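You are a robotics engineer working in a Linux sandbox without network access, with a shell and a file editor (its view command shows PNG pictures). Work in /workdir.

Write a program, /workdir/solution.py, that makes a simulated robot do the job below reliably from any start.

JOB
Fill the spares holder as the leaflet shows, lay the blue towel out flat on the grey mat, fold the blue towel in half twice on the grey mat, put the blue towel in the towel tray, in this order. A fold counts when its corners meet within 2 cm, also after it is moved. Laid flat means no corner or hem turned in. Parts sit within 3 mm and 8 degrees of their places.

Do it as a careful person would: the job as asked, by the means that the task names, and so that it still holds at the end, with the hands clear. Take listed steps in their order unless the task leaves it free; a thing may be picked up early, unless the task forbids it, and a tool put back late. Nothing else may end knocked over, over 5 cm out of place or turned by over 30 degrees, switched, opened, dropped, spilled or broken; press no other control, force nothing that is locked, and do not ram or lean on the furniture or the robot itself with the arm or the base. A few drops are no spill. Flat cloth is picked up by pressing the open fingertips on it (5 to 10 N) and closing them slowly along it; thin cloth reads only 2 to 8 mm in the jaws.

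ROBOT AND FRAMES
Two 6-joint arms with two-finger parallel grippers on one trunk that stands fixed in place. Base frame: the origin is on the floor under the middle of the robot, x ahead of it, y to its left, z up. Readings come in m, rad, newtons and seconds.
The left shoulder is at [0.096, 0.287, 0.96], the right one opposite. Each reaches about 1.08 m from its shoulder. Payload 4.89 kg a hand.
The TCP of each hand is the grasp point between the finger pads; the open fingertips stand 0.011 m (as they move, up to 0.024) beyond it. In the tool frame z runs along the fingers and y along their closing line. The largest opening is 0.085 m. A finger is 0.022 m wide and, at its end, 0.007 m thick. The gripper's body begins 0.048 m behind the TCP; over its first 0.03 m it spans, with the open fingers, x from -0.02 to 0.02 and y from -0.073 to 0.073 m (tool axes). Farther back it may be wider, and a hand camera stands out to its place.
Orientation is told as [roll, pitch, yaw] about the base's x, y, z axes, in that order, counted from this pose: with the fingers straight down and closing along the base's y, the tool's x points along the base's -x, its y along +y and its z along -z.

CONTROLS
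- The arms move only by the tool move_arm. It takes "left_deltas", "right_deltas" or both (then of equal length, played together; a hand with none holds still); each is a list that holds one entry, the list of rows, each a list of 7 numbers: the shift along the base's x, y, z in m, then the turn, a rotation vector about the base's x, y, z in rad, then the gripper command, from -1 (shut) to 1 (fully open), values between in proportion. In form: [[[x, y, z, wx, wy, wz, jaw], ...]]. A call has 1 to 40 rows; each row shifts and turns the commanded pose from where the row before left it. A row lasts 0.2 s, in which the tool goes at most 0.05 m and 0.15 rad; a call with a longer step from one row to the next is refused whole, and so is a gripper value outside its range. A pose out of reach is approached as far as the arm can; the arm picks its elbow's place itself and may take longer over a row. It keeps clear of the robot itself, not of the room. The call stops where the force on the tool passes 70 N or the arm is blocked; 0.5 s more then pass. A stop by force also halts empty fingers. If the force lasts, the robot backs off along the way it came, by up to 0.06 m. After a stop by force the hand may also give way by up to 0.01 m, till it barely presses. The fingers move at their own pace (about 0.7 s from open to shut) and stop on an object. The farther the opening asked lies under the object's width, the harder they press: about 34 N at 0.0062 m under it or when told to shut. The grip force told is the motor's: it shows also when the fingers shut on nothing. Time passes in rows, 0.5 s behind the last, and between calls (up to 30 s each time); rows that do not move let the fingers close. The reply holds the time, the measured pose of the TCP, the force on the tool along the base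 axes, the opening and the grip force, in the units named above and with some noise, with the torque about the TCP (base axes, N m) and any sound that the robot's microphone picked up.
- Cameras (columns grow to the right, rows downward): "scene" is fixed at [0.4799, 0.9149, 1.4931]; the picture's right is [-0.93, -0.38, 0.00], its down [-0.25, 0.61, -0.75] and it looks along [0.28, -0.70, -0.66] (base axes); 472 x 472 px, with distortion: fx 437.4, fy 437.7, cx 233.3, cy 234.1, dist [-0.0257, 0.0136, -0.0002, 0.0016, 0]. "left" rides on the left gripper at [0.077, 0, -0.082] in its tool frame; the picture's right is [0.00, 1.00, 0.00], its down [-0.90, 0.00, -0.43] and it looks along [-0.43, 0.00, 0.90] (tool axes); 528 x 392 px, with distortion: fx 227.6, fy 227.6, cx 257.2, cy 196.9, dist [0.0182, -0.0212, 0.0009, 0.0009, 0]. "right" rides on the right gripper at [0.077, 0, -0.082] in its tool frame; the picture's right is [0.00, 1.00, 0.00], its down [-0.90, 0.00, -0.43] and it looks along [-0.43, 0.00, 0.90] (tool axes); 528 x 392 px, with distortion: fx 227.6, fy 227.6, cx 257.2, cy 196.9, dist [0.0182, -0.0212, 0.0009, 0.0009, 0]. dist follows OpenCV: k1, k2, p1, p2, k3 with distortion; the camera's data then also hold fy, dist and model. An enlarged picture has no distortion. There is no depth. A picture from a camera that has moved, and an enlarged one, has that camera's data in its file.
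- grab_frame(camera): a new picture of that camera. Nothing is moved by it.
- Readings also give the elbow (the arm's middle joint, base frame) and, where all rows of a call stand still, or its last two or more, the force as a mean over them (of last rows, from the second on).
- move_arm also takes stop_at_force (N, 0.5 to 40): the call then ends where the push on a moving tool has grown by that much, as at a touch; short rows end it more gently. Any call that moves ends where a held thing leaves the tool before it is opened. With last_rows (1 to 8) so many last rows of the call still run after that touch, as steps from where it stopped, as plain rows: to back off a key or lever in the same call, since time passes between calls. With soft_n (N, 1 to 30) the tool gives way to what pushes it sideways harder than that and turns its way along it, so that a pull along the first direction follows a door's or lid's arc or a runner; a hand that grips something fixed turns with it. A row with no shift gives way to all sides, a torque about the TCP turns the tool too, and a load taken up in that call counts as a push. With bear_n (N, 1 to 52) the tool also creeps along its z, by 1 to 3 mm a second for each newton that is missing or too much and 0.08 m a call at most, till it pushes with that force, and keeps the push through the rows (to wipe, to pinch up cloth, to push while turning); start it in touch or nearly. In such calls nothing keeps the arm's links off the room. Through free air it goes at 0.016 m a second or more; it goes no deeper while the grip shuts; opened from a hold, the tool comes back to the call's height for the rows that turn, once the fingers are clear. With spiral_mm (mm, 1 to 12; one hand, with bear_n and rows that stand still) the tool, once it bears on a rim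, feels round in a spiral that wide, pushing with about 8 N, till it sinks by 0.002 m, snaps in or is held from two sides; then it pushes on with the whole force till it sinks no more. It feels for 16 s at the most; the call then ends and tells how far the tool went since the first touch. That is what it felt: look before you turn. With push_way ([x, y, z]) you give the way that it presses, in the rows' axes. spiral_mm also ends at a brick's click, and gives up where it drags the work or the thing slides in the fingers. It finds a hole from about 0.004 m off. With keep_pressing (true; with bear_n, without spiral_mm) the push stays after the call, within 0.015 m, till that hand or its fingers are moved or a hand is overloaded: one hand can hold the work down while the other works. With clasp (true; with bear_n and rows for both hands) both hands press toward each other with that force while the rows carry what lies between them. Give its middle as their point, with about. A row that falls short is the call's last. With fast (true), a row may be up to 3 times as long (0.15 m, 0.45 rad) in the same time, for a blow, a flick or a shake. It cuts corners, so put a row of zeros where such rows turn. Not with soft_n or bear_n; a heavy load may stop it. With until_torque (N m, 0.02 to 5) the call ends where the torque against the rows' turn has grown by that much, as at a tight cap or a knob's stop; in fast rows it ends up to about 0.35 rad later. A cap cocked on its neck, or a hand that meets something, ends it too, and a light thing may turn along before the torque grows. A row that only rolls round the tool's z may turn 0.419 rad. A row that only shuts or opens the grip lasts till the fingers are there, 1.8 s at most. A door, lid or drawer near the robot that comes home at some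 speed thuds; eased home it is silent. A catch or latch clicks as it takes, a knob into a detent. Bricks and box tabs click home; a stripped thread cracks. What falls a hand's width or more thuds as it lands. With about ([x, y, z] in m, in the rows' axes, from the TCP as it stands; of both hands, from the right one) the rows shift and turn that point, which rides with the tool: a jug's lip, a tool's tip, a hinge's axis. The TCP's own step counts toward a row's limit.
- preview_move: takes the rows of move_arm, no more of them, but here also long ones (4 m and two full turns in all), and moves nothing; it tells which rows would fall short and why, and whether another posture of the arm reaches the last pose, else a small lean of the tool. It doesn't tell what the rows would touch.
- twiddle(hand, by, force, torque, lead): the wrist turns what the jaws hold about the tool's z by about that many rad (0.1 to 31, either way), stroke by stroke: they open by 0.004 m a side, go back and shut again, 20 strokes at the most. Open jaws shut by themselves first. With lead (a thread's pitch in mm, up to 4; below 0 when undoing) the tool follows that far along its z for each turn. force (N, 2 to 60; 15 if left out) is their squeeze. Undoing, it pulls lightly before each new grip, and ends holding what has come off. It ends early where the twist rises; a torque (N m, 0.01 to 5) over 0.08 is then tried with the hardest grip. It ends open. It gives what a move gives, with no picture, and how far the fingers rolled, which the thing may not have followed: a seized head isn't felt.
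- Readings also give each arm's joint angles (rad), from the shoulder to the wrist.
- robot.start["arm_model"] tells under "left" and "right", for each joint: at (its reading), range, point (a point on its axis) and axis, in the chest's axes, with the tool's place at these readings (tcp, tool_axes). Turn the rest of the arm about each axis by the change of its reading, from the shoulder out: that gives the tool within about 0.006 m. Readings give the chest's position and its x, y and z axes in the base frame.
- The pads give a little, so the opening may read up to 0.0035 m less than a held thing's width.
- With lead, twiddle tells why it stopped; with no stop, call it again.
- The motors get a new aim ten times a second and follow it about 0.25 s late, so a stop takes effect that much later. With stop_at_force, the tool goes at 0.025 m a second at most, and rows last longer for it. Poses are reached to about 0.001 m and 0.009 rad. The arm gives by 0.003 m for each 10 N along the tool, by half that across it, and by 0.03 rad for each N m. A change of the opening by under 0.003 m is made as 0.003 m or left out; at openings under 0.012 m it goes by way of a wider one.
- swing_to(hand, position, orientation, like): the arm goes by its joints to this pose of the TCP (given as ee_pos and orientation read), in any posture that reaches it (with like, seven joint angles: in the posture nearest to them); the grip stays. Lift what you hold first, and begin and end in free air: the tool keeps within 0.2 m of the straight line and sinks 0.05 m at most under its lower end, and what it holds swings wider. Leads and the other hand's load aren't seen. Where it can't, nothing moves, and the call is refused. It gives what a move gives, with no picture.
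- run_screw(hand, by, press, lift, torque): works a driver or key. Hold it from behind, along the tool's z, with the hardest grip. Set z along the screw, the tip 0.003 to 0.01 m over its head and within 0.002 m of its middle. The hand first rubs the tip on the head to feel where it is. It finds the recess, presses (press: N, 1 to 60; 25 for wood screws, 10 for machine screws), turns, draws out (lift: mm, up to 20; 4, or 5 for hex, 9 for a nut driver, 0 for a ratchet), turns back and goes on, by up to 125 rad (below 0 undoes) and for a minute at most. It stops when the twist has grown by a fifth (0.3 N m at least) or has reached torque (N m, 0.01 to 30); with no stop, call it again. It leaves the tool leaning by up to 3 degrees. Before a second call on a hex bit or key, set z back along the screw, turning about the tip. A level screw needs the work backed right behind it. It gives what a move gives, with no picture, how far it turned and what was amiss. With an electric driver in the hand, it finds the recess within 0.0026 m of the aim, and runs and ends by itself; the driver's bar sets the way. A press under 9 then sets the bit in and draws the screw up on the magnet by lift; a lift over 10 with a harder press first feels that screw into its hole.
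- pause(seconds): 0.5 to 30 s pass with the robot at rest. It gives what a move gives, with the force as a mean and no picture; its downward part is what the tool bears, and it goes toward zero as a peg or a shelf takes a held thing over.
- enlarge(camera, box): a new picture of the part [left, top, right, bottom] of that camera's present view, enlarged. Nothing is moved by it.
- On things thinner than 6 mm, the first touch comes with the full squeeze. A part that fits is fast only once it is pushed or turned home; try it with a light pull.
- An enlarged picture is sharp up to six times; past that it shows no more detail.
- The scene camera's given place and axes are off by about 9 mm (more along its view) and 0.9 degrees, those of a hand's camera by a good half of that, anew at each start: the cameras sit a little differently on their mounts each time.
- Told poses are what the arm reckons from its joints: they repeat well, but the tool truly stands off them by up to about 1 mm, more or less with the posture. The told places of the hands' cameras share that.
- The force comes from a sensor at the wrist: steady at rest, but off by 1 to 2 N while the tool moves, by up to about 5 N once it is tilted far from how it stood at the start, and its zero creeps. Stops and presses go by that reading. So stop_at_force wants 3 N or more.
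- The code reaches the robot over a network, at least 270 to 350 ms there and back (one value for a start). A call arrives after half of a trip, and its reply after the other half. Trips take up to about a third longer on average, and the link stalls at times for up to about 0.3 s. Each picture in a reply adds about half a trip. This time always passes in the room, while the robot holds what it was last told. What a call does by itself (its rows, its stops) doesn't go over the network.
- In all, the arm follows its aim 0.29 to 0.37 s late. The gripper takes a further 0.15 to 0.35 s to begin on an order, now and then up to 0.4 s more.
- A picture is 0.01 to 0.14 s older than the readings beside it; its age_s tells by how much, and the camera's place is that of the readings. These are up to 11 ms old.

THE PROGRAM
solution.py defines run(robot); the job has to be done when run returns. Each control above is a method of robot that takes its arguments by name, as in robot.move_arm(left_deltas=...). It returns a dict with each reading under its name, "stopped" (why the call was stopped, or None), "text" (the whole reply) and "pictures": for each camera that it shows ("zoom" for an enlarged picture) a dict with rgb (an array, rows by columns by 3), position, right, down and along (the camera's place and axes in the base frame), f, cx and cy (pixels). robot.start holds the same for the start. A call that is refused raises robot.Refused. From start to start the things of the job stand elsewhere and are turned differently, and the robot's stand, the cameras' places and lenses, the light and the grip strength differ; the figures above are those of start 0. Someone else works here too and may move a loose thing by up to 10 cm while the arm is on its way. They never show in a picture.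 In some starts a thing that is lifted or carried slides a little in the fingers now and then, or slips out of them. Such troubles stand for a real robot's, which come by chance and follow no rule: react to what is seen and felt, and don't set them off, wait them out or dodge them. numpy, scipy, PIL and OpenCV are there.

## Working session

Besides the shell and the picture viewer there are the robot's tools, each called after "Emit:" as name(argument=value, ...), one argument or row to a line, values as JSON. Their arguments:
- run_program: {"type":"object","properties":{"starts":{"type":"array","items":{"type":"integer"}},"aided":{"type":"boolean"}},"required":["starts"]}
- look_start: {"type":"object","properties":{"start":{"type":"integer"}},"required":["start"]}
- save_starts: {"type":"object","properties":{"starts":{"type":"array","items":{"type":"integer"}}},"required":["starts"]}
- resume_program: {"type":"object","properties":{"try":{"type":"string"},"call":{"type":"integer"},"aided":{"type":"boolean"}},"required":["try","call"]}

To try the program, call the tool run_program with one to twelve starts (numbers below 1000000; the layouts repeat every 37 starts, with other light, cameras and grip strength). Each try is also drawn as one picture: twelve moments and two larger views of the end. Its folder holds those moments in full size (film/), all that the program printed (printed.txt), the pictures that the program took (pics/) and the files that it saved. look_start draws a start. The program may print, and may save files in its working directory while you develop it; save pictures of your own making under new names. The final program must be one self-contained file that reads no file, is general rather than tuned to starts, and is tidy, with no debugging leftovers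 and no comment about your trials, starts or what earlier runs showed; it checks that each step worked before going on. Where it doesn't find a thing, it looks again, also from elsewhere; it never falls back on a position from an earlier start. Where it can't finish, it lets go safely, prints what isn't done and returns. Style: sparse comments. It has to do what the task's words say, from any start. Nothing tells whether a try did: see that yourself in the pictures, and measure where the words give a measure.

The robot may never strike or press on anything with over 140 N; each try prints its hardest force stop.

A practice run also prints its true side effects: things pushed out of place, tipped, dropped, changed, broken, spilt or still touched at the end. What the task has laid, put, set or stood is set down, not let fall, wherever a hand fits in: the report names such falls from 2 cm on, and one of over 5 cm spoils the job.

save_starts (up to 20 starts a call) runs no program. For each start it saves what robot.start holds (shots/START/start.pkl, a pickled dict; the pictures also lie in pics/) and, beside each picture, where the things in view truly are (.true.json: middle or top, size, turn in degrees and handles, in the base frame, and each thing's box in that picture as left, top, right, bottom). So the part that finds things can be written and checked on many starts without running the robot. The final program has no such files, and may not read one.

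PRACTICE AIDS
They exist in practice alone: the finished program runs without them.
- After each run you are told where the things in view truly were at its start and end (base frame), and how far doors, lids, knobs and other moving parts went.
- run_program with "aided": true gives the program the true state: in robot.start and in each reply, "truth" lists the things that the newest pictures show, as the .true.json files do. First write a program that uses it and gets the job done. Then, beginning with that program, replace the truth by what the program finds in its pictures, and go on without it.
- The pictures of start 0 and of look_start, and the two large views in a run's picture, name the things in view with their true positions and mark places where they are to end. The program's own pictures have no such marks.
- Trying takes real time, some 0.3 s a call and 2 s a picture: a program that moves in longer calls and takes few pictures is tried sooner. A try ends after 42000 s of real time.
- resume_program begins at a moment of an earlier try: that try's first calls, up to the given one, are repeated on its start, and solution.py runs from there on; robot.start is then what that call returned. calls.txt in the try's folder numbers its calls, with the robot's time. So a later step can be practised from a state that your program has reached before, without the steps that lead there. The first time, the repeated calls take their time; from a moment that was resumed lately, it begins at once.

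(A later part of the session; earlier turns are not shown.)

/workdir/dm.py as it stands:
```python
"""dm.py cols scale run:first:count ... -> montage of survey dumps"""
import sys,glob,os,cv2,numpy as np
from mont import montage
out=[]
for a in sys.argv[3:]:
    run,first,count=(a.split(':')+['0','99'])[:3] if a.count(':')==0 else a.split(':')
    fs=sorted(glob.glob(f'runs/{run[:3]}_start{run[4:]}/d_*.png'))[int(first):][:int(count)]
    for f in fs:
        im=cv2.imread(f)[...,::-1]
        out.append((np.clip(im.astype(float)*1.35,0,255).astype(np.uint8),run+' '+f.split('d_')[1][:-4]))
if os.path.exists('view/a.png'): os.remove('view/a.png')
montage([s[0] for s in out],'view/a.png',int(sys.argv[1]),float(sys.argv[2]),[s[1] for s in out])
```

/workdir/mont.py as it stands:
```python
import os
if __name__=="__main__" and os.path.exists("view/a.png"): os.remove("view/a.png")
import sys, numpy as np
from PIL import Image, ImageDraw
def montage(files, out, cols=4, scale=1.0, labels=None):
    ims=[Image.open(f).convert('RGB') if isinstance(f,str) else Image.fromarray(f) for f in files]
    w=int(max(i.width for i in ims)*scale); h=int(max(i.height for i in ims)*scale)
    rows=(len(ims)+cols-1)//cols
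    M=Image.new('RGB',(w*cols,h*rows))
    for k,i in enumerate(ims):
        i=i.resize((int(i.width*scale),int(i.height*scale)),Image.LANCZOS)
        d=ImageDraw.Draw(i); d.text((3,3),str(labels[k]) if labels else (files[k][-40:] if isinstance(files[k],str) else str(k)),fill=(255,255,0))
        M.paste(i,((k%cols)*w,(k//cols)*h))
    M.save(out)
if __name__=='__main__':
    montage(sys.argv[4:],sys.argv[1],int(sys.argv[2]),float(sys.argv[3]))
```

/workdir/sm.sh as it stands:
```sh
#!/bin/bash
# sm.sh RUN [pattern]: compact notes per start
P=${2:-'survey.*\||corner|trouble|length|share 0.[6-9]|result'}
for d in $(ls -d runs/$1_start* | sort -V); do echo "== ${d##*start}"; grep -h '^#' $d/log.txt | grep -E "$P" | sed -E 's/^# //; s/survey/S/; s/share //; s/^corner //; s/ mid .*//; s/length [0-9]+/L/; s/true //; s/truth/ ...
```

Emit:
run_program(
  starts=[1,2,3,4,5,6,7,16,17,18,20,21],
  aided=true,
)

```text
start 1: the program ran to its end; ended at 732 s after 317 calls; force stops 0; side effects: none; picture: runs/028_start1/film.png
truly, at the start (base frame, m): wide torch cup middle [0.852, 0.4, 0.764], turned 67.0 degrees; wide torch cup middle [0.722, 0.393, 0.764], turned 57.0 degrees; gas lens middle [0.736, 0.456, 0.762], turned 146.0 degrees; gas lens middle [0.787, 0.414, 0.762], turned -144.0 degrees; gas lens middle [0.733, 0.592, 0.762], turned -129.0 degrees; small torch cup middle [0.798, 0.487, 0.763], turned -155.0 degrees; small torch cup middle [0.705, 0.335, 0.763], turned -107.0 degrees; small torch cup middle [0.808, 0.338, 0.763], turned -169.0 degrees; torch back cap middle [0.764, 0.343, 0.761], turned 23.0 degrees; torch back cap middle [0.684, 0.545, 0.761], turned 102.0 degrees; blue towel middle [0.762, -0.237, 0.755],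 its own corners [[0.732, -0.249, 0.741], [0.699, -0.292, 0.762], [0.716, -0.276, 0.753], [0.849, -0.139, 0.741]], 28% lying open; grey mat top [0.871, 0.1, 0.744], turned -90.0 degrees; towel tray top [1.021, -0.245, 0.744], turned -90.0 degrees
truly, at the end (base frame, m): wide torch cup middle [0.946, 0.523, 0.769], turned 76.0 degrees; wide torch cup middle [0.946, 0.475, 0.769], turned 113.0 degrees; gas lens middle [0.946, 0.43, 0.767], turned 150.0 degrees; gas lens middle [0.945, 0.387, 0.767], turned -145.0 degrees; gas lens middle [0.945, 0.345, 0.767], turned -140.0 degrees; small torch cup middle [0.897, 0.478, 0.769], turned -156.0 degrees; small torch cup middle [0.897, 0.522, 0.769], turned -92.0 degrees; small torch cup middle [0.898, 0.435, 0.769], turned -161.0 degrees; torch back cap middle [0.897, 0.389, 0.766], turned 28.0 degrees; torch back cap middle [0.897, 0.345, 0.766], turned 85.0 degrees; blue towel middle [0.856, 0.06, 0.747], its own corners [[0.972, 0.232, 0.749], [0.704, 0.195, 0.755], [0.759, -0.112, 0.75], [0.97, -0.055, 0.745]], 90% lying open; grey mat top [0.871, 0.1, 0.744], turned -90.0 degrees; towel tray top [1.021, -0.245, 0.744], turned -90.0 degrees
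towel: the hands would get in each other's way
the towel is not laid flat

start 2: the program ran to its end; ended at 636 s after 275 calls; force stops 0; side effects: none; picture: runs/028_start2/film.png
truly, at the start (base frame, m): wide torch cup middle [0.691, 0.378, 0.764], turned 5.0 degrees; wide torch cup middle [0.74, 0.31, 0.764], turned 121.0 degrees; gas lens middle [0.687, 0.176, 0.762], turned -89.0 degrees; gas lens middle [0.745, 0.41, 0.762], turned 42.0 degrees; gas lens middle [0.811, 0.25, 0.762], turned -147.0 degrees; small torch cup middle [0.686, 0.48, 0.763], turned 91.0 degrees; small torch cup middle [0.704, 0.261, 0.763], turned 88.0 degrees; small torch cup middle [0.786, 0.367, 0.763], turned -111.0 degrees; torch back cap middle [0.65, 0.194, 0.761], turned -32.0 degrees; torch back cap middle [0.757, 0.25, 0.761], turned -45.0 degrees; blue towel middle [0.702, -0.398, 0.757], its own corners [[0.681, -0.404, 0.741], [0.647, -0.457, 0.762], [0.685, -0.388, 0.776], [0.777, -0.312, 0.741]], 26% lying open; grey mat top [0.821, -0.05, 0.744], turned -90.0 degrees; towel tray top [0.973, -0.377, 0.744], turned -89.0 degrees; towel tray middle [0.973, -0.377, 0.755], turned -89.0 degrees
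truly, at the end (base frame, m): wide torch cup middle [0.896, 0.325, 0.769], turned -47.0 degrees; wide torch cup middle [0.894, 0.372, 0.769], turned 127.0 degrees; gas lens middle [0.895, 0.196, 0.767], turned -69.0 degrees; gas lens middle [0.895, 0.279, 0.767], turned 47.0 degrees; gas lens middle [0.895, 0.237, 0.767], turned -132.0 degrees; small torch cup middle [0.848, 0.329, 0.769], turned 79.0 degrees; small torch cup middle [0.847, 0.372, 0.769], turned 99.0 degrees; small torch cup middle [0.848, 0.284, 0.769], turned -106.0 degrees; torch back cap middle [0.847, 0.195, 0.766], turned -26.0 degrees; torch back cap middle [0.847, 0.239, 0.766], turned -45.0 degrees; blue towel middle [0.764, -0.016, 0.751], its own corners [[0.896, -0.116, 0.75], [0.848, 0.107, 0.746], [0.684, 0.038, 0.745], [0.654, -0.169, 0.745]], 74% lying open; grey mat top [0.821, -0.05, 0.744], turned -90.0 degrees; towel tray top [0.973, -0.377, 0.744], turned -89.0 degrees
towel: the towel is no longer where it lay
towel: the towel is no longer where it lay
the towel is not laid flat

start 3: the program ran to its end; ended at 842 s after 351 calls; force stops 0; side effects: none; picture: runs/028_start3/film.png
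truly, at the start (base frame, m): wide torch cup middle [0.662, 0.274, 0.764], turned -68.0 degrees; wide torch cup middle [0.731, 0.523, 0.764], turned 66.0 degrees; gas lens middle [0.725, 0.305, 0.762], turned 122.0 degrees; gas lens middle [0.61, 0.211, 0.762], turned -109.0 degrees; gas lens middle [0.658, 0.331, 0.762], turned 57.0 degrees; small torch cup middle [0.649, 0.453, 0.763], turned 165.0 degrees; small torch cup middle [0.769, 0.317, 0.763], turned -27.0 degrees; small torch cup middle [0.716, 0.444, 0.763], turned -19.0 degrees; torch back cap middle [0.707, 0.401, 0.761], turned -24.0 degrees; torch back cap middle [0.749, 0.372, 0.761], turned 107.0 degrees; blue towel middle [0.718, -0.394, 0.757], its own corners [[0.696, -0.399, 0.741], [0.7, -0.478, 0.745], [0.681, -0.431, 0.778], [0.807, -0.306, 0.741]], 28% lying open; grey mat top [0.821, 0.0, 0.744], turned -90.0 degrees; towel tray top [0.971, -0.345, 0.744], turned -90.0 degrees
truly, at the end (base frame, m): wide torch cup middle [0.895, 0.374, 0.769], turned -106.0 degrees; wide torch cup middle [0.894, 0.422, 0.769], turned 57.0 degrees; gas lens middle [0.895, 0.246, 0.767], turned 132.0 degrees; gas lens middle [0.896, 0.288, 0.767], turned -96.0 degrees; gas lens middle [0.895, 0.33, 0.767], turned 56.0 degrees; small torch cup middle [0.847, 0.378, 0.769], turned 160.0 degrees; small torch cup middle [0.848, 0.423, 0.769], turned -17.0 degrees; small torch cup middle [0.847, 0.334, 0.769], turned -17.0 degrees; torch back cap middle [0.847, 0.246, 0.766], turned -34.0 degrees; torch back cap middle [0.848, 0.29, 0.766], turned 101.0 degrees; blue towel middle [0.958, -0.319, 0.749], its own corners [[0.908, -0.237, 0.75], [0.92, -0.261, 0.761], [0.899, -0.236, 0.745], [0.9, -0.236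, 0.747]], 27% lying open; grey mat top [0.821, 0.0, 0.744], turned -90.0 degrees; towel tray top [0.971, -0.345, 0.744], turned -90.0 degrees; towel tray middle [0.971, -0.345, 0.755], turned -90.0 degrees
towel: the hands would get in each other's way

start 4: the program ran to its end; ended at 799 s after 345 calls; force stops 0; side effects: none; picture: runs/028_start4/film.png
truly, at the start (base frame, m): wide torch cup middle [0.666, 0.243, 0.764], turned 11.0 degrees; wide torch cup middle [0.87, 0.546, 0.764], turned 82.0 degrees; gas lens middle [0.678, 0.339, 0.762], turned -170.0 degrees; gas lens middle [0.681, 0.422, 0.762], turned -151.0 degrees; gas lens middle [0.725, 0.438, 0.762], turned 9.0 degrees; small torch cup middle [0.653, 0.298, 0.763], turned 95.0 degrees; small torch cup middle [0.714, 0.496, 0.763], turned 55.0 degrees; small torch cup middle [0.658, 0.498, 0.763], turned -164.0 degrees; torch back cap middle [0.777, 0.415, 0.761], turned -69.0 degrees; torch back cap middle [0.811, 0.258, 0.761], turned 119.0 degrees; blue towel middle [0.748, -0.35, 0.76], its own corners [[0.714, -0.356, 0.741], [0.72, -0.44, 0.763], [0.685, -0.37, 0.773], [0.824, -0.25, 0.741]], 24% lying open; grey mat top [0.821, 0.0, 0.744], turned -90.0 degrees
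truly, at the end (base frame, m): wide torch cup middle [0.896, 0.422, 0.769], turned 32.0 degrees; wide torch cup middle [0.896, 0.374, 0.769], turned 20.0 degrees; gas lens middle [0.895, 0.245, 0.767], turned 177.0 degrees; gas lens middle [0.896, 0.33, 0.767], turned -156.0 degrees; gas lens middle [0.896, 0.287, 0.767], turned -2.0 degrees; small torch cup middle [0.848, 0.423, 0.769], turned 107.0 degrees; small torch cup middle [0.848, 0.379, 0.769], turned 46.0 degrees; small torch cup middle [0.847, 0.334, 0.769], turned -177.0 degrees; torch back cap middle [0.848, 0.29, 0.766], turned -78.0 degrees; torch back cap middle [0.847, 0.246, 0.766], turned 118.0 degrees; blue towel middle [0.799, 0.019, 0.754], its own corners [[0.837, 0.159, 0.745], [0.777, 0.059, 0.745], [0.672, -0.049, 0.763], [0.741, -0.07, 0.755]], 37% lying open; grey mat top [0.821, 0.0, 0.744], turned -90.0 degrees; towel tray top [0.971, -0.345, 0.744], turned -90.0 degrees
towel: the hands would get in each other's way
towel: the hands would get in each other's way
towel: the hands would get in each other's way
the towel is not laid flat

start 5: the program ran to its end; ended at 937 s after 398 calls; force stops 0; side effects: none; picture: runs/028_start5/film.png
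truly, at the start (base frame, m): wide torch cup middle [0.688, 0.378, 0.764], turned -140.0 degrees; wide torch cup middle [0.77, 0.372, 0.764], turned -141.0 degrees; gas lens middle [0.695, 0.294, 0.762], turned -126.0 degrees; gas lens middle [0.76, 0.29, 0.762], turned 47.0 degrees; gas lens middle [0.643, 0.293, 0.762], turned -179.0 degrees; small torch cup middle [0.713, 0.425, 0.763], turned -87.0 degrees; small torch cup middle [0.88, 0.569, 0.763], turned -69.0 degrees; small torch cup middle [0.681, 0.492, 0.763], turned 134.0 degrees; torch back cap middle [0.73, 0.52, 0.761], turned 12.0 degrees; torch back cap middle [0.774, 0.54, 0.761], turned 45.0 degrees; blue towel middle [0.727, -0.348, 0.756], its own corners [[0.704, -0.353, 0.741], [0.71, -0.423, 0.752], [0.696, -0.379, 0.766], [0.826, -0.274, 0.741]], 29% lying open; grey mat top [0.821, 0.05, 0.744], turned -90.0 degrees; towel tray top [0.971, -0.295, 0.744], turned -90.0 degrees
truly, at the end (base frame, m): wide torch cup middle [0.896, 0.425, 0.769], turned -76.0 degrees; wide torch cup middle [0.895, 0.472, 0.769], turned -133.0 degrees; gas lens middle [0.895, 0.337, 0.767], turned -121.0 degrees; gas lens middle [0.896, 0.295, 0.767], turned 55.0 degrees; gas lens middle [0.894, 0.38, 0.767], turned -168.0 degrees; small torch cup middle [0.847, 0.384, 0.769], turned -89.0 degrees; small torch cup middle [0.848, 0.473, 0.769], turned -75.0 degrees; small torch cup middle [0.846, 0.428, 0.769], turned 126.0 degrees; torch back cap middle [0.847, 0.34, 0.766], turned 2.0 degrees; torch back cap middle [0.847, 0.295, 0.766], turned 27.0 degrees; blue towel middle [0.966, -0.292, 0.749], its own corners [[0.903, -0.215, 0.756], [0.908, -0.229, 0.757], [0.894, -0.223, 0.748], [0.895, -0.229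, 0.748]], 26% lying open; grey mat top [0.821, 0.05, 0.744], turned -90.0 degrees; towel tray top [0.971, -0.295, 0.744], turned -90.0 degrees; towel tray middle [0.971, -0.295, 0.755], turned -90.0 degrees

start 6: the program ran to its end; ended at 743 s after 318 calls; force stops 0; side effects: none; picture: runs/028_start6/film.png
truly, at the start (base frame, m): wide torch cup middle [0.788, 0.308, 0.764], turned 91.0 degrees; wide torch cup middle [0.718, 0.379, 0.764], turned -155.0 degrees; gas lens middle [0.709, 0.324, 0.762], turned -46.0 degrees; gas lens middle [0.745, 0.456, 0.762], turned 60.0 degrees; gas lens middle [0.653, 0.358, 0.762], turned -138.0 degrees; small torch cup middle [0.661, 0.484, 0.763], turned 116.0 degrees; small torch cup middle [0.91, 0.536, 0.763], turned -67.0 degrees; small torch cup middle [0.744, 0.508, 0.763], turned -62.0 degrees; torch back cap middle [0.765, 0.417, 0.761], turned 82.0 degrees; torch back cap middle [0.828, 0.262, 0.761], turned -165.0 degrees; blue towel middle [0.714, -0.3, 0.757], its own corners [[0.696, -0.297, 0.741], [0.65, -0.346, 0.762], [0.658, -0.325, 0.76], [0.816, -0.24, 0.741]], 24% lying open; grey mat top [0.821, 0.05, 0.744], turned -90.0 degrees; towel tray top [0.971, -0.295, 0.744], turned -90.0 degrees
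truly, at the end (base frame, m): wide torch cup middle [0.896, 0.472, 0.769], turned 100.0 degrees; wide torch cup middle [0.896, 0.425, 0.769], turned -90.0 degrees; gas lens middle [0.895, 0.38, 0.767], turned -41.0 degrees; gas lens middle [0.895, 0.338, 0.767], turned 73.0 degrees; gas lens middle [0.895, 0.295, 0.767], turned -139.0 degrees; small torch cup middle [0.847, 0.384, 0.769], turned 108.0 degrees; small torch cup middle [0.848, 0.429, 0.769], turned -73.0 degrees; small torch cup middle [0.847, 0.472, 0.769], turned -64.0 degrees; torch back cap middle [0.848, 0.34, 0.766], turned 77.0 degrees; torch back cap middle [0.847, 0.295, 0.766], turned -163.0 degrees; blue towel middle [0.77, -0.06, 0.758], its own corners [[0.665, 0.012, 0.755], [0.851, -0.089, 0.763], [0.86, -0.031, 0.75], [0.708, -0.107, 0.759]], 26% lying open; grey mat top [0.821, 0.05, 0.744], turned -90.0 degrees; towel tray top [0.971, -0.295, 0.744], turned -90.0 degrees
holder: the wide cup is no longer where it was
towel: the hands would get in each other's way
towel: the towel is no longer where it lay
the towel is not laid flat

start 7: the program ran to its end; ended at 662 s after 292 calls; force stops 0; side effects: none; picture: runs/028_start7/film.png
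truly, at the start (base frame, m): wide torch cup middle [0.728, 0.294, 0.764], turned -89.0 degrees; wide torch cup middle [0.806, 0.317, 0.764], turned 99.0 degrees; gas lens middle [0.72, 0.523, 0.762], turned 103.0 degrees; gas lens middle [0.751, 0.427, 0.762], turned 38.0 degrees; gas lens middle [0.669, 0.302, 0.762], turned -34.0 degrees; small torch cup middle [0.951, 0.441, 0.763], turned 65.0 degrees; small torch cup middle [0.791, 0.407, 0.763], turned 179.0 degrees; small torch cup middle [0.675, 0.231, 0.763], turned -108.0 degrees; torch back cap middle [0.7, 0.479, 0.761], turned 96.0 degrees; torch back cap middle [0.729, 0.368, 0.761], turned 124.0 degrees; blue towel middle [0.71, -0.327, 0.757], its own corners [[0.69, -0.336, 0.741], [0.649, -0.386, 0.767], [0.698, -0.313, 0.778], [0.795, -0.24, 0.741]], 27% lying open; grey mat top [0.821, 0.0, 0.744], turned -90.0 degrees; towel tray top [0.971, -0.345, 0.744], turned -90.0 degrees
truly, at the end (base frame, m): wide torch cup middle [0.894, 0.422, 0.769], turned -78.0 degrees; wide torch cup middle [0.895, 0.374, 0.769], turned 45.0 degrees; gas lens middle [0.895, 0.329, 0.767], turned 92.0 degrees; gas lens middle [0.894, 0.288, 0.767], turned 36.0 degrees; gas lens middle [0.895, 0.246, 0.767], turned -22.0 degrees; small torch cup middle [0.848, 0.335, 0.769], turned 58.0 degrees; small torch cup middle [0.847, 0.422, 0.769], turned -179.0 degrees; small torch cup middle [0.848, 0.378, 0.769], turned -93.0 degrees; torch back cap middle [0.847, 0.289, 0.766], turned 81.0 degrees; torch back cap middle [0.847, 0.246, 0.766], turned 116.0 degrees; blue towel middle [0.781, -0.002, 0.748], its own corners [[0.651, -0.082, 0.745], [0.904, -0.151, 0.748], [0.901, 0.148, 0.748], [0.657, 0.151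, 0.745]], 83% lying open; grey mat top [0.821, 0.0, 0.744], turned -90.0 degrees; towel tray top [0.971, -0.345, 0.744], turned -90.0 degrees
towel: the hands would get in each other's way
the towel is not laid flat

start 16: the program ran to its end; ended at 817 s after 368 calls; force stops 0; side effects: none; picture: runs/028_start16/film.png
truly, at the start (base frame, m): wide torch cup middle [0.781, 0.445, 0.764], turned 85.0 degrees; wide torch cup middle [0.684, 0.306, 0.764], turned -172.0 degrees; gas lens middle [0.778, 0.565, 0.762], turned -39.0 degrees; gas lens middle [0.756, 0.318, 0.762], turned -107.0 degrees; gas lens middle [0.727, 0.424, 0.762], turned 158.0 degrees; small torch cup middle [0.683, 0.577, 0.763], turned -47.0 degrees; small torch cup middle [0.728, 0.547, 0.763], turned 83.0 degrees; small torch cup middle [0.716, 0.47, 0.763], turned -118.0 degrees; torch back cap middle [0.662, 0.393, 0.761], turned -68.0 degrees; torch back cap middle [0.8, 0.28, 0.761], turned 42.0 degrees; blue towel middle [0.72, -0.303, 0.758], its own corners [[0.692, -0.312, 0.741], [0.662, -0.36, 0.76], [0.663, -0.338, 0.76], [0.816, -0.223, 0.741]], 25% lying open; grey mat top [0.821, 0.05, 0.744], turned -90.0 degrees; towel tray top [0.973, -0.299, 0.744], turned -90.0 degrees
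truly, at the end (base frame, m): wide torch cup middle [0.896, 0.473, 0.769], turned 93.0 degrees; wide torch cup middle [0.894, 0.424, 0.769], turned -101.0 degrees; gas lens middle [0.896, 0.38, 0.767], turned -52.0 degrees; gas lens middle [0.896, 0.296, 0.767], turned -102.0 degrees; gas lens middle [0.895, 0.337, 0.767], turned 154.0 degrees; small torch cup middle [0.848, 0.428, 0.769], turned -58.0 degrees; small torch cup middle [0.846, 0.472, 0.769], turned 78.0 degrees; small torch cup middle [0.848, 0.385, 0.769], turned -124.0 degrees; torch back cap middle [0.847, 0.296, 0.766], turned -74.0 degrees; torch back cap middle [0.848, 0.339, 0.766], turned 47.0 degrees; blue towel middle [0.748, 0.07, 0.752], its own corners [[0.858, 0.011, 0.761], [0.85, 0.196, 0.745], [0.707, 0.142, 0.745], [0.647, -0.096, 0.745]], 70% lying open; grey mat top [0.821, 0.05, 0.744], turned -90.0 degrees; towel tray top [0.973, -0.299, 0.744], turned -90.0 degrees
holder: the wide cup is no longer where it was
the towel is not laid flat

start 17: the program ran to its end; ended at 790 s after 342 calls; force stops 0; side effects: none; picture: runs/028_start17/film.png
truly, at the start (base frame, m): wide torch cup middle [0.688, 0.443, 0.764], turned 124.0 degrees; wide torch cup middle [0.783, 0.268, 0.764], turned 78.0 degrees; gas lens middle [0.834, 0.564, 0.762], turned -132.0 degrees; gas lens middle [0.761, 0.474, 0.762], turned -177.0 degrees; gas lens middle [0.724, 0.327, 0.762], turned -40.0 degrees; small torch cup middle [0.722, 0.56, 0.763], turned 130.0 degrees; small torch cup middle [0.665, 0.297, 0.763], turned -129.0 degrees; small torch cup middle [0.639, 0.443, 0.763], turned -148.0 degrees; torch back cap middle [0.639, 0.347, 0.761], turned -104.0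 degrees; torch back cap middle [0.673, 0.395, 0.761], turned 0.0 degrees; blue towel middle [0.747, -0.308, 0.756], its own corners [[0.726, -0.312, 0.741], [0.7, -0.376, 0.767], [0.698, -0.328, 0.767], [0.833, -0.218, 0.741]], 27% lying open; grey mat top [0.821, 0.05, 0.744], turned -90.0 degrees; towel tray top [0.971, -0.295, 0.744], turned -90.0 degrees
truly, at the end (base frame, m): wide torch cup middle [0.896, 0.425, 0.769], turned -177.0 degrees; wide torch cup middle [0.895, 0.472, 0.769], turned 94.0 degrees; gas lens middle [0.895, 0.379, 0.767], turned -141.0 degrees; gas lens middle [0.895, 0.295, 0.767], turned 174.0 degrees; gas lens middle [0.895, 0.337, 0.767], turned -32.0 degrees; small torch cup middle [0.848, 0.473, 0.769], turned 124.0 degrees; small torch cup middle [0.848, 0.428, 0.769], turned -122.0 degrees; small torch cup middle [0.848, 0.384, 0.769], turned -152.0 degrees; torch back cap middle [0.848, 0.339, 0.766], turned -103.0 degrees; torch back cap middle [0.848, 0.295, 0.766], turned -6.0 degrees; blue towel middle [0.811, 0.043, 0.751], its own corners [[0.782, -0.095, 0.745], [0.962, -0.01, 0.745], [0.892, 0.22, 0.745], [0.668, 0.062, 0.751]], 65% lying open; grey mat top [0.821, 0.05, 0.744], turned -90.0 degrees; towel tray top [0.971, -0.295, 0.744], turned -90.0 degrees
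towel: the hands would get in each other's way
towel: the hands would get in each other's way
the towel is not laid flat

start 18: the program ran to its end; ended at 841 s after 372 calls; force stops 0; side effects: none; picture: runs/028_start18/film.png
truly, at the start (base frame, m): wide torch cup middle [0.674, 0.485, 0.764], turned -145.0 degrees; wide torch cup middle [0.606, 0.321, 0.764], turned 147.0 degrees; gas lens middle [0.686, 0.344, 0.762], turned 23.0 degrees; gas lens middle [0.777, 0.201, 0.762], turned -25.0 degrees; gas lens middle [0.656, 0.191, 0.762], turned -104.0 degrees; small torch cup middle [0.753, 0.288, 0.763], turned 136.0 degrees; small torch cup middle [0.703, 0.407, 0.763], turned 109.0 degrees; small torch cup middle [0.808, 0.278, 0.763], turned -111.0 degrees; torch back cap middle [0.699, 0.297, 0.761], turned -118.0 degrees; torch back cap middle [0.718, 0.191, 0.761], turned 96.0 degrees; blue towel middle [0.716, -0.389, 0.756], its own corners [[0.699, -0.394, 0.741], [0.661, -0.448, 0.758], [0.662, -0.453, 0.757], [0.831, -0.321, 0.741]], 29% lying open; grey mat top [0.821, -0.05, 0.744], turned -90.0 degrees; towel tray top [0.973, -0.394, 0.744], turned -90.0 degrees
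truly, at the end (base frame, m): wide torch cup middle [0.896, 0.325, 0.769], turned 161.0 degrees; wide torch cup middle [0.896, 0.372, 0.769], turned 148.0 degrees; gas lens middle [0.895, 0.195, 0.767], turned 27.0 degrees; gas lens middle [0.895, 0.279, 0.767], turned -4.0 degrees; gas lens middle [0.896, 0.238, 0.767], turned -79.0 degrees; small torch cup middle [0.847, 0.372, 0.769], turned 144.0 degrees; small torch cup middle [0.847, 0.328, 0.769], turned 103.0 degrees; small torch cup middle [0.847, 0.284, 0.769], turned -101.0 degrees; torch back cap middle [0.848, 0.24, 0.766], turned -116.0 degrees; torch back cap middle [0.848, 0.195, 0.766], turned 110.0 degrees; blue towel middle [0.756, -0.015, 0.75], its own corners [[0.827, 0.12, 0.745], [0.71, 0.049, 0.745], [0.651, -0.165, 0.745], [0.866, -0.104, 0.745]], 77% lying open; grey mat top [0.821, -0.05, 0.744], turned -90.0 degrees; towel tray top [0.973, -0.394, 0.744], turned -90.0 degrees
holder: the wide cup is no longer where it was
holder: the back cap slipped from the fingers
towel: the hands would get in each other's way
towel: the hands would get in each other's way
the towel is not laid flat

start 20: the program ran to its end; ended at 930 s after 397 calls; force stops 0; side effects: none; picture: runs/028_start20/film.png
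truly, at the start (base frame, m): wide torch cup middle [0.638, 0.366, 0.764], turned 152.0 degrees; wide torch cup middle [0.703, 0.414, 0.764], turned -145.0 degrees; gas lens middle [0.704, 0.285, 0.762], turned 129.0 degrees; gas lens middle [0.777, 0.282, 0.762], turned -64.0 degrees; gas lens middle [0.677, 0.468, 0.762], turned 13.0 degrees; small torch cup middle [0.736, 0.325, 0.763], turned -91.0 degrees; small torch cup middle [0.785, 0.361, 0.763], turned -48.0 degrees; small torch cup middle [0.754, 0.491, 0.763], turned 143.0 degrees; torch back cap middle [0.705, 0.359, 0.761], turned 96.0 degrees; torch back cap middle [0.759, 0.552, 0.761], turned -43.0 degrees; blue towel middle [0.743, -0.352, 0.759], its own corners [[0.726, -0.353, 0.741], [0.707, -0.419, 0.766], [0.794, -0.369, 0.798], [0.827, -0.269, 0.741]], 28% lying open; grey mat top [0.821, 0.0, 0.744], turned -90.0 degrees; towel tray top [0.971, -0.345, 0.744], turned -90.0 degrees
truly, at the end (base frame, m): wide torch cup middle [0.895, 0.374, 0.769], turned 104.0 degrees; wide torch cup middle [0.894, 0.422, 0.769], turned -150.0 degrees; gas lens middle [0.896, 0.245, 0.767], turned 147.0 degrees; gas lens middle [0.896, 0.287, 0.767], turned -56.0 degrees; gas lens middle [0.896, 0.329, 0.767], turned 8.0 degrees; small torch cup middle [0.847, 0.334, 0.769], turned -89.0 degrees; small torch cup middle [0.848, 0.423, 0.769], turned -42.0 degrees; small torch cup middle [0.847, 0.378, 0.769], turned 135.0 degrees; torch back cap middle [0.847, 0.245, 0.766], turned 89.0 degrees; torch back cap middle [0.847, 0.289, 0.766], turned -62.0 degrees; blue towel middle [0.954, -0.32, 0.749], its own corners [[0.911, -0.244, 0.762], [0.897, -0.235, 0.745], [0.899, -0.234, 0.762], [0.91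, -0.239, 0.76]], 27% lying open; grey mat top [0.821, 0.0, 0.744], turned -90.0 degrees; towel tray top [0.971, -0.345, 0.744], turned -90.0 degrees; towel tray middle [0.971, -0.345, 0.755], turned -90.0 degrees
holder: the wide cup is no longer where it was

start 21: the program ran to its end; ended at 589 s after 258 calls; force stops 0; side effects: none; picture: runs/028_start21/film.png
truly, at the start (base frame, m): wide torch cup middle [0.748, 0.244, 0.764], turned 128.0 degrees; wide torch cup middle [0.799, 0.507, 0.764], turned 34.0 degrees; gas lens middle [0.79, 0.398, 0.762], turned -19.0 degrees; gas lens middle [0.877, 0.536, 0.762], turned -142.0 degrees; gas lens middle [0.735, 0.381, 0.762], turned 97.0 degrees; small torch cup middle [0.812, 0.242, 0.763], turned -137.0 degrees; small torch cup middle [0.75, 0.422, 0.763], turned 81.0 degrees; small torch cup middle [0.834, 0.438, 0.763], turned 99.0 degrees; torch back cap middle [0.752, 0.309, 0.761], turned 174.0 degrees; torch back cap middle [0.69, 0.282, 0.761], turned 100.0 degrees; blue towel middle [0.748, -0.36, 0.758], its own corners [[0.73, -0.368, 0.741], [0.701, -0.421, 0.761], [0.704, -0.413, 0.761], [0.822, -0.277, 0.741]], 24% lying open; grey mat top [0.871, 0.0, 0.744], turned -90.0 degrees; towel tray top [1.021, -0.345, 0.744], turned -90.0 degrees
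truly, at the end (base frame, m): wide torch cup middle [0.945, 0.375, 0.769], turned 90.0 degrees; wide torch cup middle [0.946, 0.422, 0.769], turned 28.0 degrees; gas lens middle [0.946, 0.287, 0.767], turned -21.0 degrees; gas lens middle [0.945, 0.33, 0.767], turned -145.0 degrees; gas lens middle [0.946, 0.246, 0.767], turned 78.0 degrees; small torch cup middle [0.897, 0.378, 0.769], turned -126.0 degrees; small torch cup middle [0.897, 0.422, 0.769], turned 81.0 degrees; small torch cup middle [0.898, 0.335, 0.769], turned 92.0 degrees; torch back cap middle [0.897, 0.289, 0.766], turned 175.0 degrees; torch back cap middle [0.897, 0.245, 0.766], turned 101.0 degrees; blue towel middle [1.009, -0.327, 0.748], its own corners [[0.954, -0.252, 0.756], [0.944, -0.244, 0.745], [0.95, -0.245, 0.751], [0.952, -0.253, 0.752]], 27% lying open; grey mat top [0.871, 0.0, 0.744], turned -90.0 degrees; towel tray top [1.021, -0.345, 0.744], turned -90.0 degrees; towel tray middle [1.021, -0.345, 0.755], turned -90.0 degrees
```

```bash
cd /workdir; ./sm.sh 028 'variant|survey|trouble|result|box|overhang|turned|grip [0-9]+ clamp' | grep -vE 'S [0-9]+ 0\.[2-5][0-9]+ t [0-9.]+$' | cut -c1-190
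```

```text
== 1
variant 1 True 0.5
S 185 0.927 t 0.92 | 3/2 z5 | 10/16 z1 | 26/25 z1 | 17/28 z1 [267 308 274 293] skew -10
S 205 0.951 t 0.94 | 3/3 z2 | 3/2 z1 | 10/7 z9 | 8/9 z1 [271 307 272 291] skew -12
turned 208
S 210 0.679 t 0.68
trouble 210 the hands would get in each other's way
S 217 0.680 t 0.68
S 295 0.781 t 0.78
S 317 0.902 t 0.9 | 1/2 z5 | 1/1 z11 | 4/7 z6 | 17/31 z1 [307 271 317 233] skew 9
trouble end the towel is not laid flat
== 2
variant 2 False 0.75
S 172 0.640 t 0.59
S 187 0.865 t 0.86 | 6/3 z1 | 1/26 z1 | 17/15 z1 | 1/12 z5 [263 266 281 287] skew 82
S 212 0.920 t 0.91 | 1/2 z2 | 3/1 z1 | 4/3 z1 | 1/51 z1 [216 304 280 315] skew 36
S 222 0.713 t 0.7
S 243 0.660 t 0.62
S 261 0.755 t 0.74
trouble 264 the towel is no longer where it lay
S 268 0.755 t 0.74
trouble 271 the towel is no longer where it lay
S 275 0.755 t 0.74
trouble end the towel is not laid flat
== 3
variant 3 False 0.75
S 171 0.651 t 0.61
S 191 0.938 t 0.92 | 14/2 z1 | 16/19 z10 | 1/2 z1 | 12/17 z3 [268 291 283 309] skew -27
S 215 0.971 t 0.96 | 8/17 z1 | 7/6 z9 | 3/2 z1 | 5/8 z1 [254 313 280 309] skew -1
turned 218
S 220 0.667 t 0.66
turned 223
trouble 225 the hands would get in each other's way
S 286 0.929 t 0.91 | 1/6 z8 | 4/5 z1 | 7/5 z1 | 14/24 z18 [310 264 303 254] skew 5
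S 305 0.983 t 0.96 | 3/6 z8 | 4/1 z1 | 1/1 z2 | 6/15 z17 [315 275 314 266] skew -4
result fold1 316 gaps [5, 26, 301, 304, 315, 318] [[-2, 0, -2], [14, 6, -21], [-1, 4, 1], [-4, 2, 4]]
box [145. 320.] 0.494
overhang 316 24.0 46.5 -41.5
grip 321 clamp stopped in row 3 (l hand): the force on the tool changed by as much as was asked; the commanded pose now lies on the row's line, as far
result fold2 340 gaps [2, 5, 5, 26, 29, 30] [[0, 0, 5], [-5, -22, 18], [-1, 2, 1], [-3, 2, 2]]
box [142. 160.] 0.256
result tray 351 gaps [2, 9, 10, 29, 35, 36] [[-62, 109, 6], [-50, 85, 17], [-71, 110, 1], [-70, 110, 3]]
== 4
variant 4 True 0.75
S 163 0.646 t 0.65
S 205 0.875 t 0.85 | 14/33 z1 | 37/35 z2 | 2/9 z1 | 1/3 z1 [300 232 334 255] skew -13
S 226 0.918 t 0.9 | 28/53 z7 | 5/6 z11 | 1/2 z1 | 3/17 z1 [282 254 318 265] skew 17
turned 229
S 231 0.662 t 0.65
turned 234
trouble 236 the hands would get in each other's way
trouble 286 the hands would get in each other's way
trouble 338 the hands would get in each other's way
trouble end the towel is not laid flat
== 5
variant 5 False 0.5
S 186 0.896 t 0.88 | 3/30 z1 | 19/52 z1 | -2/6 z2 | 9/15 z2 [236 262 280 304] skew -27
S 205 0.895 t 0.89 | -2/46 z3 | 4/3 z1 | 1/3 z1 | 5/24 z2 [199 312 277 301] skew -9
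S 332 0.890 t 0.88 | 26/61 z1 | 16/30 z1 | -16/26 z3 | 8/10 z1 [317 231 298 250] skew 6
S 352 0.960 t 0.95 | 23/58 z1 | 3/6 z1 | -0/4 z1 | 5/3 z1 [313 254 306 275] skew 11
result fold1 363 gaps [8, 12, 298, 300, 306, 309] [[1, 2, -15], [8, -1, -16], [-8, -7, 19], [-17, -9, 11]]
box [145. 321.] 0.504
overhang 363 31.0 45.8 -43.9
grip 368 clamp None 0.0028 [-1.8 -4.1 -0.1]
result fold2 387 gaps [7, 9, 10, 12, 16, 16] [[-4, -1, 11], [-4, -11, 14], [-10, -5, 5], [-16, -9, 3]]
box [142. 160.] 0.252
result tray 398 gaps [6, 14, 15, 16, 18, 18] [[-65, 79, 12], [-60, 65, 13], [-74, 71, 4], [-73, 65, 4]]
== 6
trouble 29 the wide cup is no longer where it was
variant 6 True 0.75
S 198 0.916 t 0.9 | -6/12 z7 | 23/56 z1 | 15/15 z1 | 2/2 z1 [255 260 276 309] skew -6
S 219 0.961 t 0.95 | 6/9 z1 | 4/3 z1 | 5/4 z1 | 8/5 z1 [271 306 278 307] skew -10
turned 222
S 224 0.688 t 0.69
turned 227
trouble 229 the hands would get in each other's way
trouble 311 the towel is no longer where it lay
trouble end the towel is not laid flat
== 7
variant 7 False 0.75
S 183 0.934 t 0.93 | 2/3 z1 | 9/6 z1 | 5/7 z1 | 4/5 z1 [261 297 278 293] skew -18
S 202 0.940 t 0.94 | 3/17 z1 | 6/3 z1 | 5/6 z1 | 6/3 z1 [249 311 280 312] skew -13
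turned 205
S 207 0.744 t 0.74
trouble 207 the hands would get in each other's way
S 214 0.745 t 0.74
S 269 0.808 t 0.81 | -24/29 z11 | 8/75 z3 | 1/16 z1 | 3/9 z19 [281 153 305 258] skew 19
S 292 0.824 t 0.83 | -11/26 z4 | 5/2 z1 | 5/42 z1 | -4/21 z4 [255 254 275 267] skew -27
trouble end the towel is not laid flat
== 16
trouble 29 the wide cup is no longer where it was
variant 16 False 0.5
S 180 0.607 t 0.56
S 198 0.920 t 0.9 | -1/5 z11 | 4/38 z1 | 14/15 z1 | 14/20 z1 [267 274 262 299] skew 20
S 220 0.930 t 0.93 | 1/3 z2 | 3/3 z1 | 8/8 z2 | 0/30 z1 [217 312 279 310] skew 31
S 368 0.707 t 0.7
trouble end the towel is not laid flat
== 17
variant 17 True 0.5
trouble 192 the hands would get in each other's way
S 310 0.902 t 0.89 | 7/10 z1 | 8/8 z1 | 3/1 z7 | 28/34 z1 [255 281 275 304] skew 8
S 330 0.900 t 0.9 | 11/11 z1 | 3/1 z1 | 3/2 z7 | 18/50 z1 [255 309 275 279] skew 8
turned 333
S 335 0.643 t 0.65
trouble 335 the hands would get in each other's way
S 342 0.643 t 0.65
trouble end the towel is not laid flat
== 18
trouble 29 the wide cup is no longer where it was
trouble 124 the back cap slipped from the fingers
variant 18 False 0.75
S 231 0.974 t 0.96 | -9/7 z21 | 6/9 z2 | -0/2 z1 | 15/18 z1 [270 302 279 312] skew -11
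S 251 0.983 t 0.97 | 0/6 z5 | 4/2 z3 | 2/3 z1 | 5/3 z1 [272 297 276 313] skew -15
turned 254
S 256 0.742 t 0.74
turned 259
trouble 264 the hands would get in each other's way
trouble 313 the hands would get in each other's way
S 319 0.192 t 0.21
S 372 0.786 t 0.77
trouble end the towel is not laid flat
== 20
trouble 29 the wide cup is no longer where it was
variant 20 True 0.75
S 148 0.182 t 0.28
S 183 0.639 t 0.6
S 201 0.804 t 0.79 | -10/23 z1 | 2/35 z1 | 2/0 z1 | 30/37 z1 [217 240 252 314] skew -14
S 271 0.601 t 0.56
S 326 0.846 t 0.83 | 16/12 z1 | 25/70 z1 | 3/4 z8 | -2/11 z9 [245 259 275 278] skew 36
S 351 0.984 t 0.97 | 9/12 z8 | 2/2 z1 | 5/2 z8 | 7/4 z1 [277 307 277 313] skew 8
result fold1 362 gaps [5, 9, 269, 271, 272, 274] [[0, 2, -9], [-9, -3, 1], [-10, 2, 1], [-2, 1, 0]]
box [160. 285.] 0.505
overhang 362 22.0 40.7 -48.7
grip 367 clamp None 0.0023 [0.7 1.7 1.6]
result fold2 386 gaps [5, 6, 8, 9, 14, 16] [[2, -6, 15], [0, -4, 1], [0, 2, 1], [2, -4, 6]]
box [143. 164.] 0.254
result tray 397 gaps [5, 12, 16, 17, 20, 24] [[-57, 100, 18], [-71, 109, 1], [-69, 110, 18], [-58, 105, 16]]
== 21
variant 21 False 0.75
S 171 0.666 t 0.62
S 190 0.928 t 0.92 | 2/11 z1 | 24/30 z1 | 16/13 z1 | 5/5 z1 [262 279 271 316] skew -5
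S 212 0.996 t 0.99 | 7/3 z1 | 5/4 z4 | 7/5 z1 | 5/2 z2 [274 309 275 318] skew -1
result fold1 223 gaps [4, 10, 266, 266, 273, 273] [[1, 1, -17], [-2, 2, 1], [-1, 0, 4], [4, 7, -9]]
box [162. 286.] 0.515
overhang 223 28.0 45.0 -44.9
grip 228 clamp None 0.0023 [ 2.5 -0.3 -0.1]
result fold2 247 gaps [4, 6, 6, 7, 10, 12] [[-5, -2, 12], [-8, -4, 1], [-6, -4, 5], [-12, -4, 5]]
box [138. 166.] 0.251
result tray 258 gaps [5, 8, 9, 9, 14, 17] [[-64, 86, 12], [-74, 94, 1], [-68, 93, 7], [-66, 85, 8]]
```

```bash
cd /workdir; python3 dm.py 5 0.55 028_1:4:2 028_3:4:3 028_6:4:3 028_7:4:2 028_18:5:3 028_2:4:2
```

```text
(no output)
```

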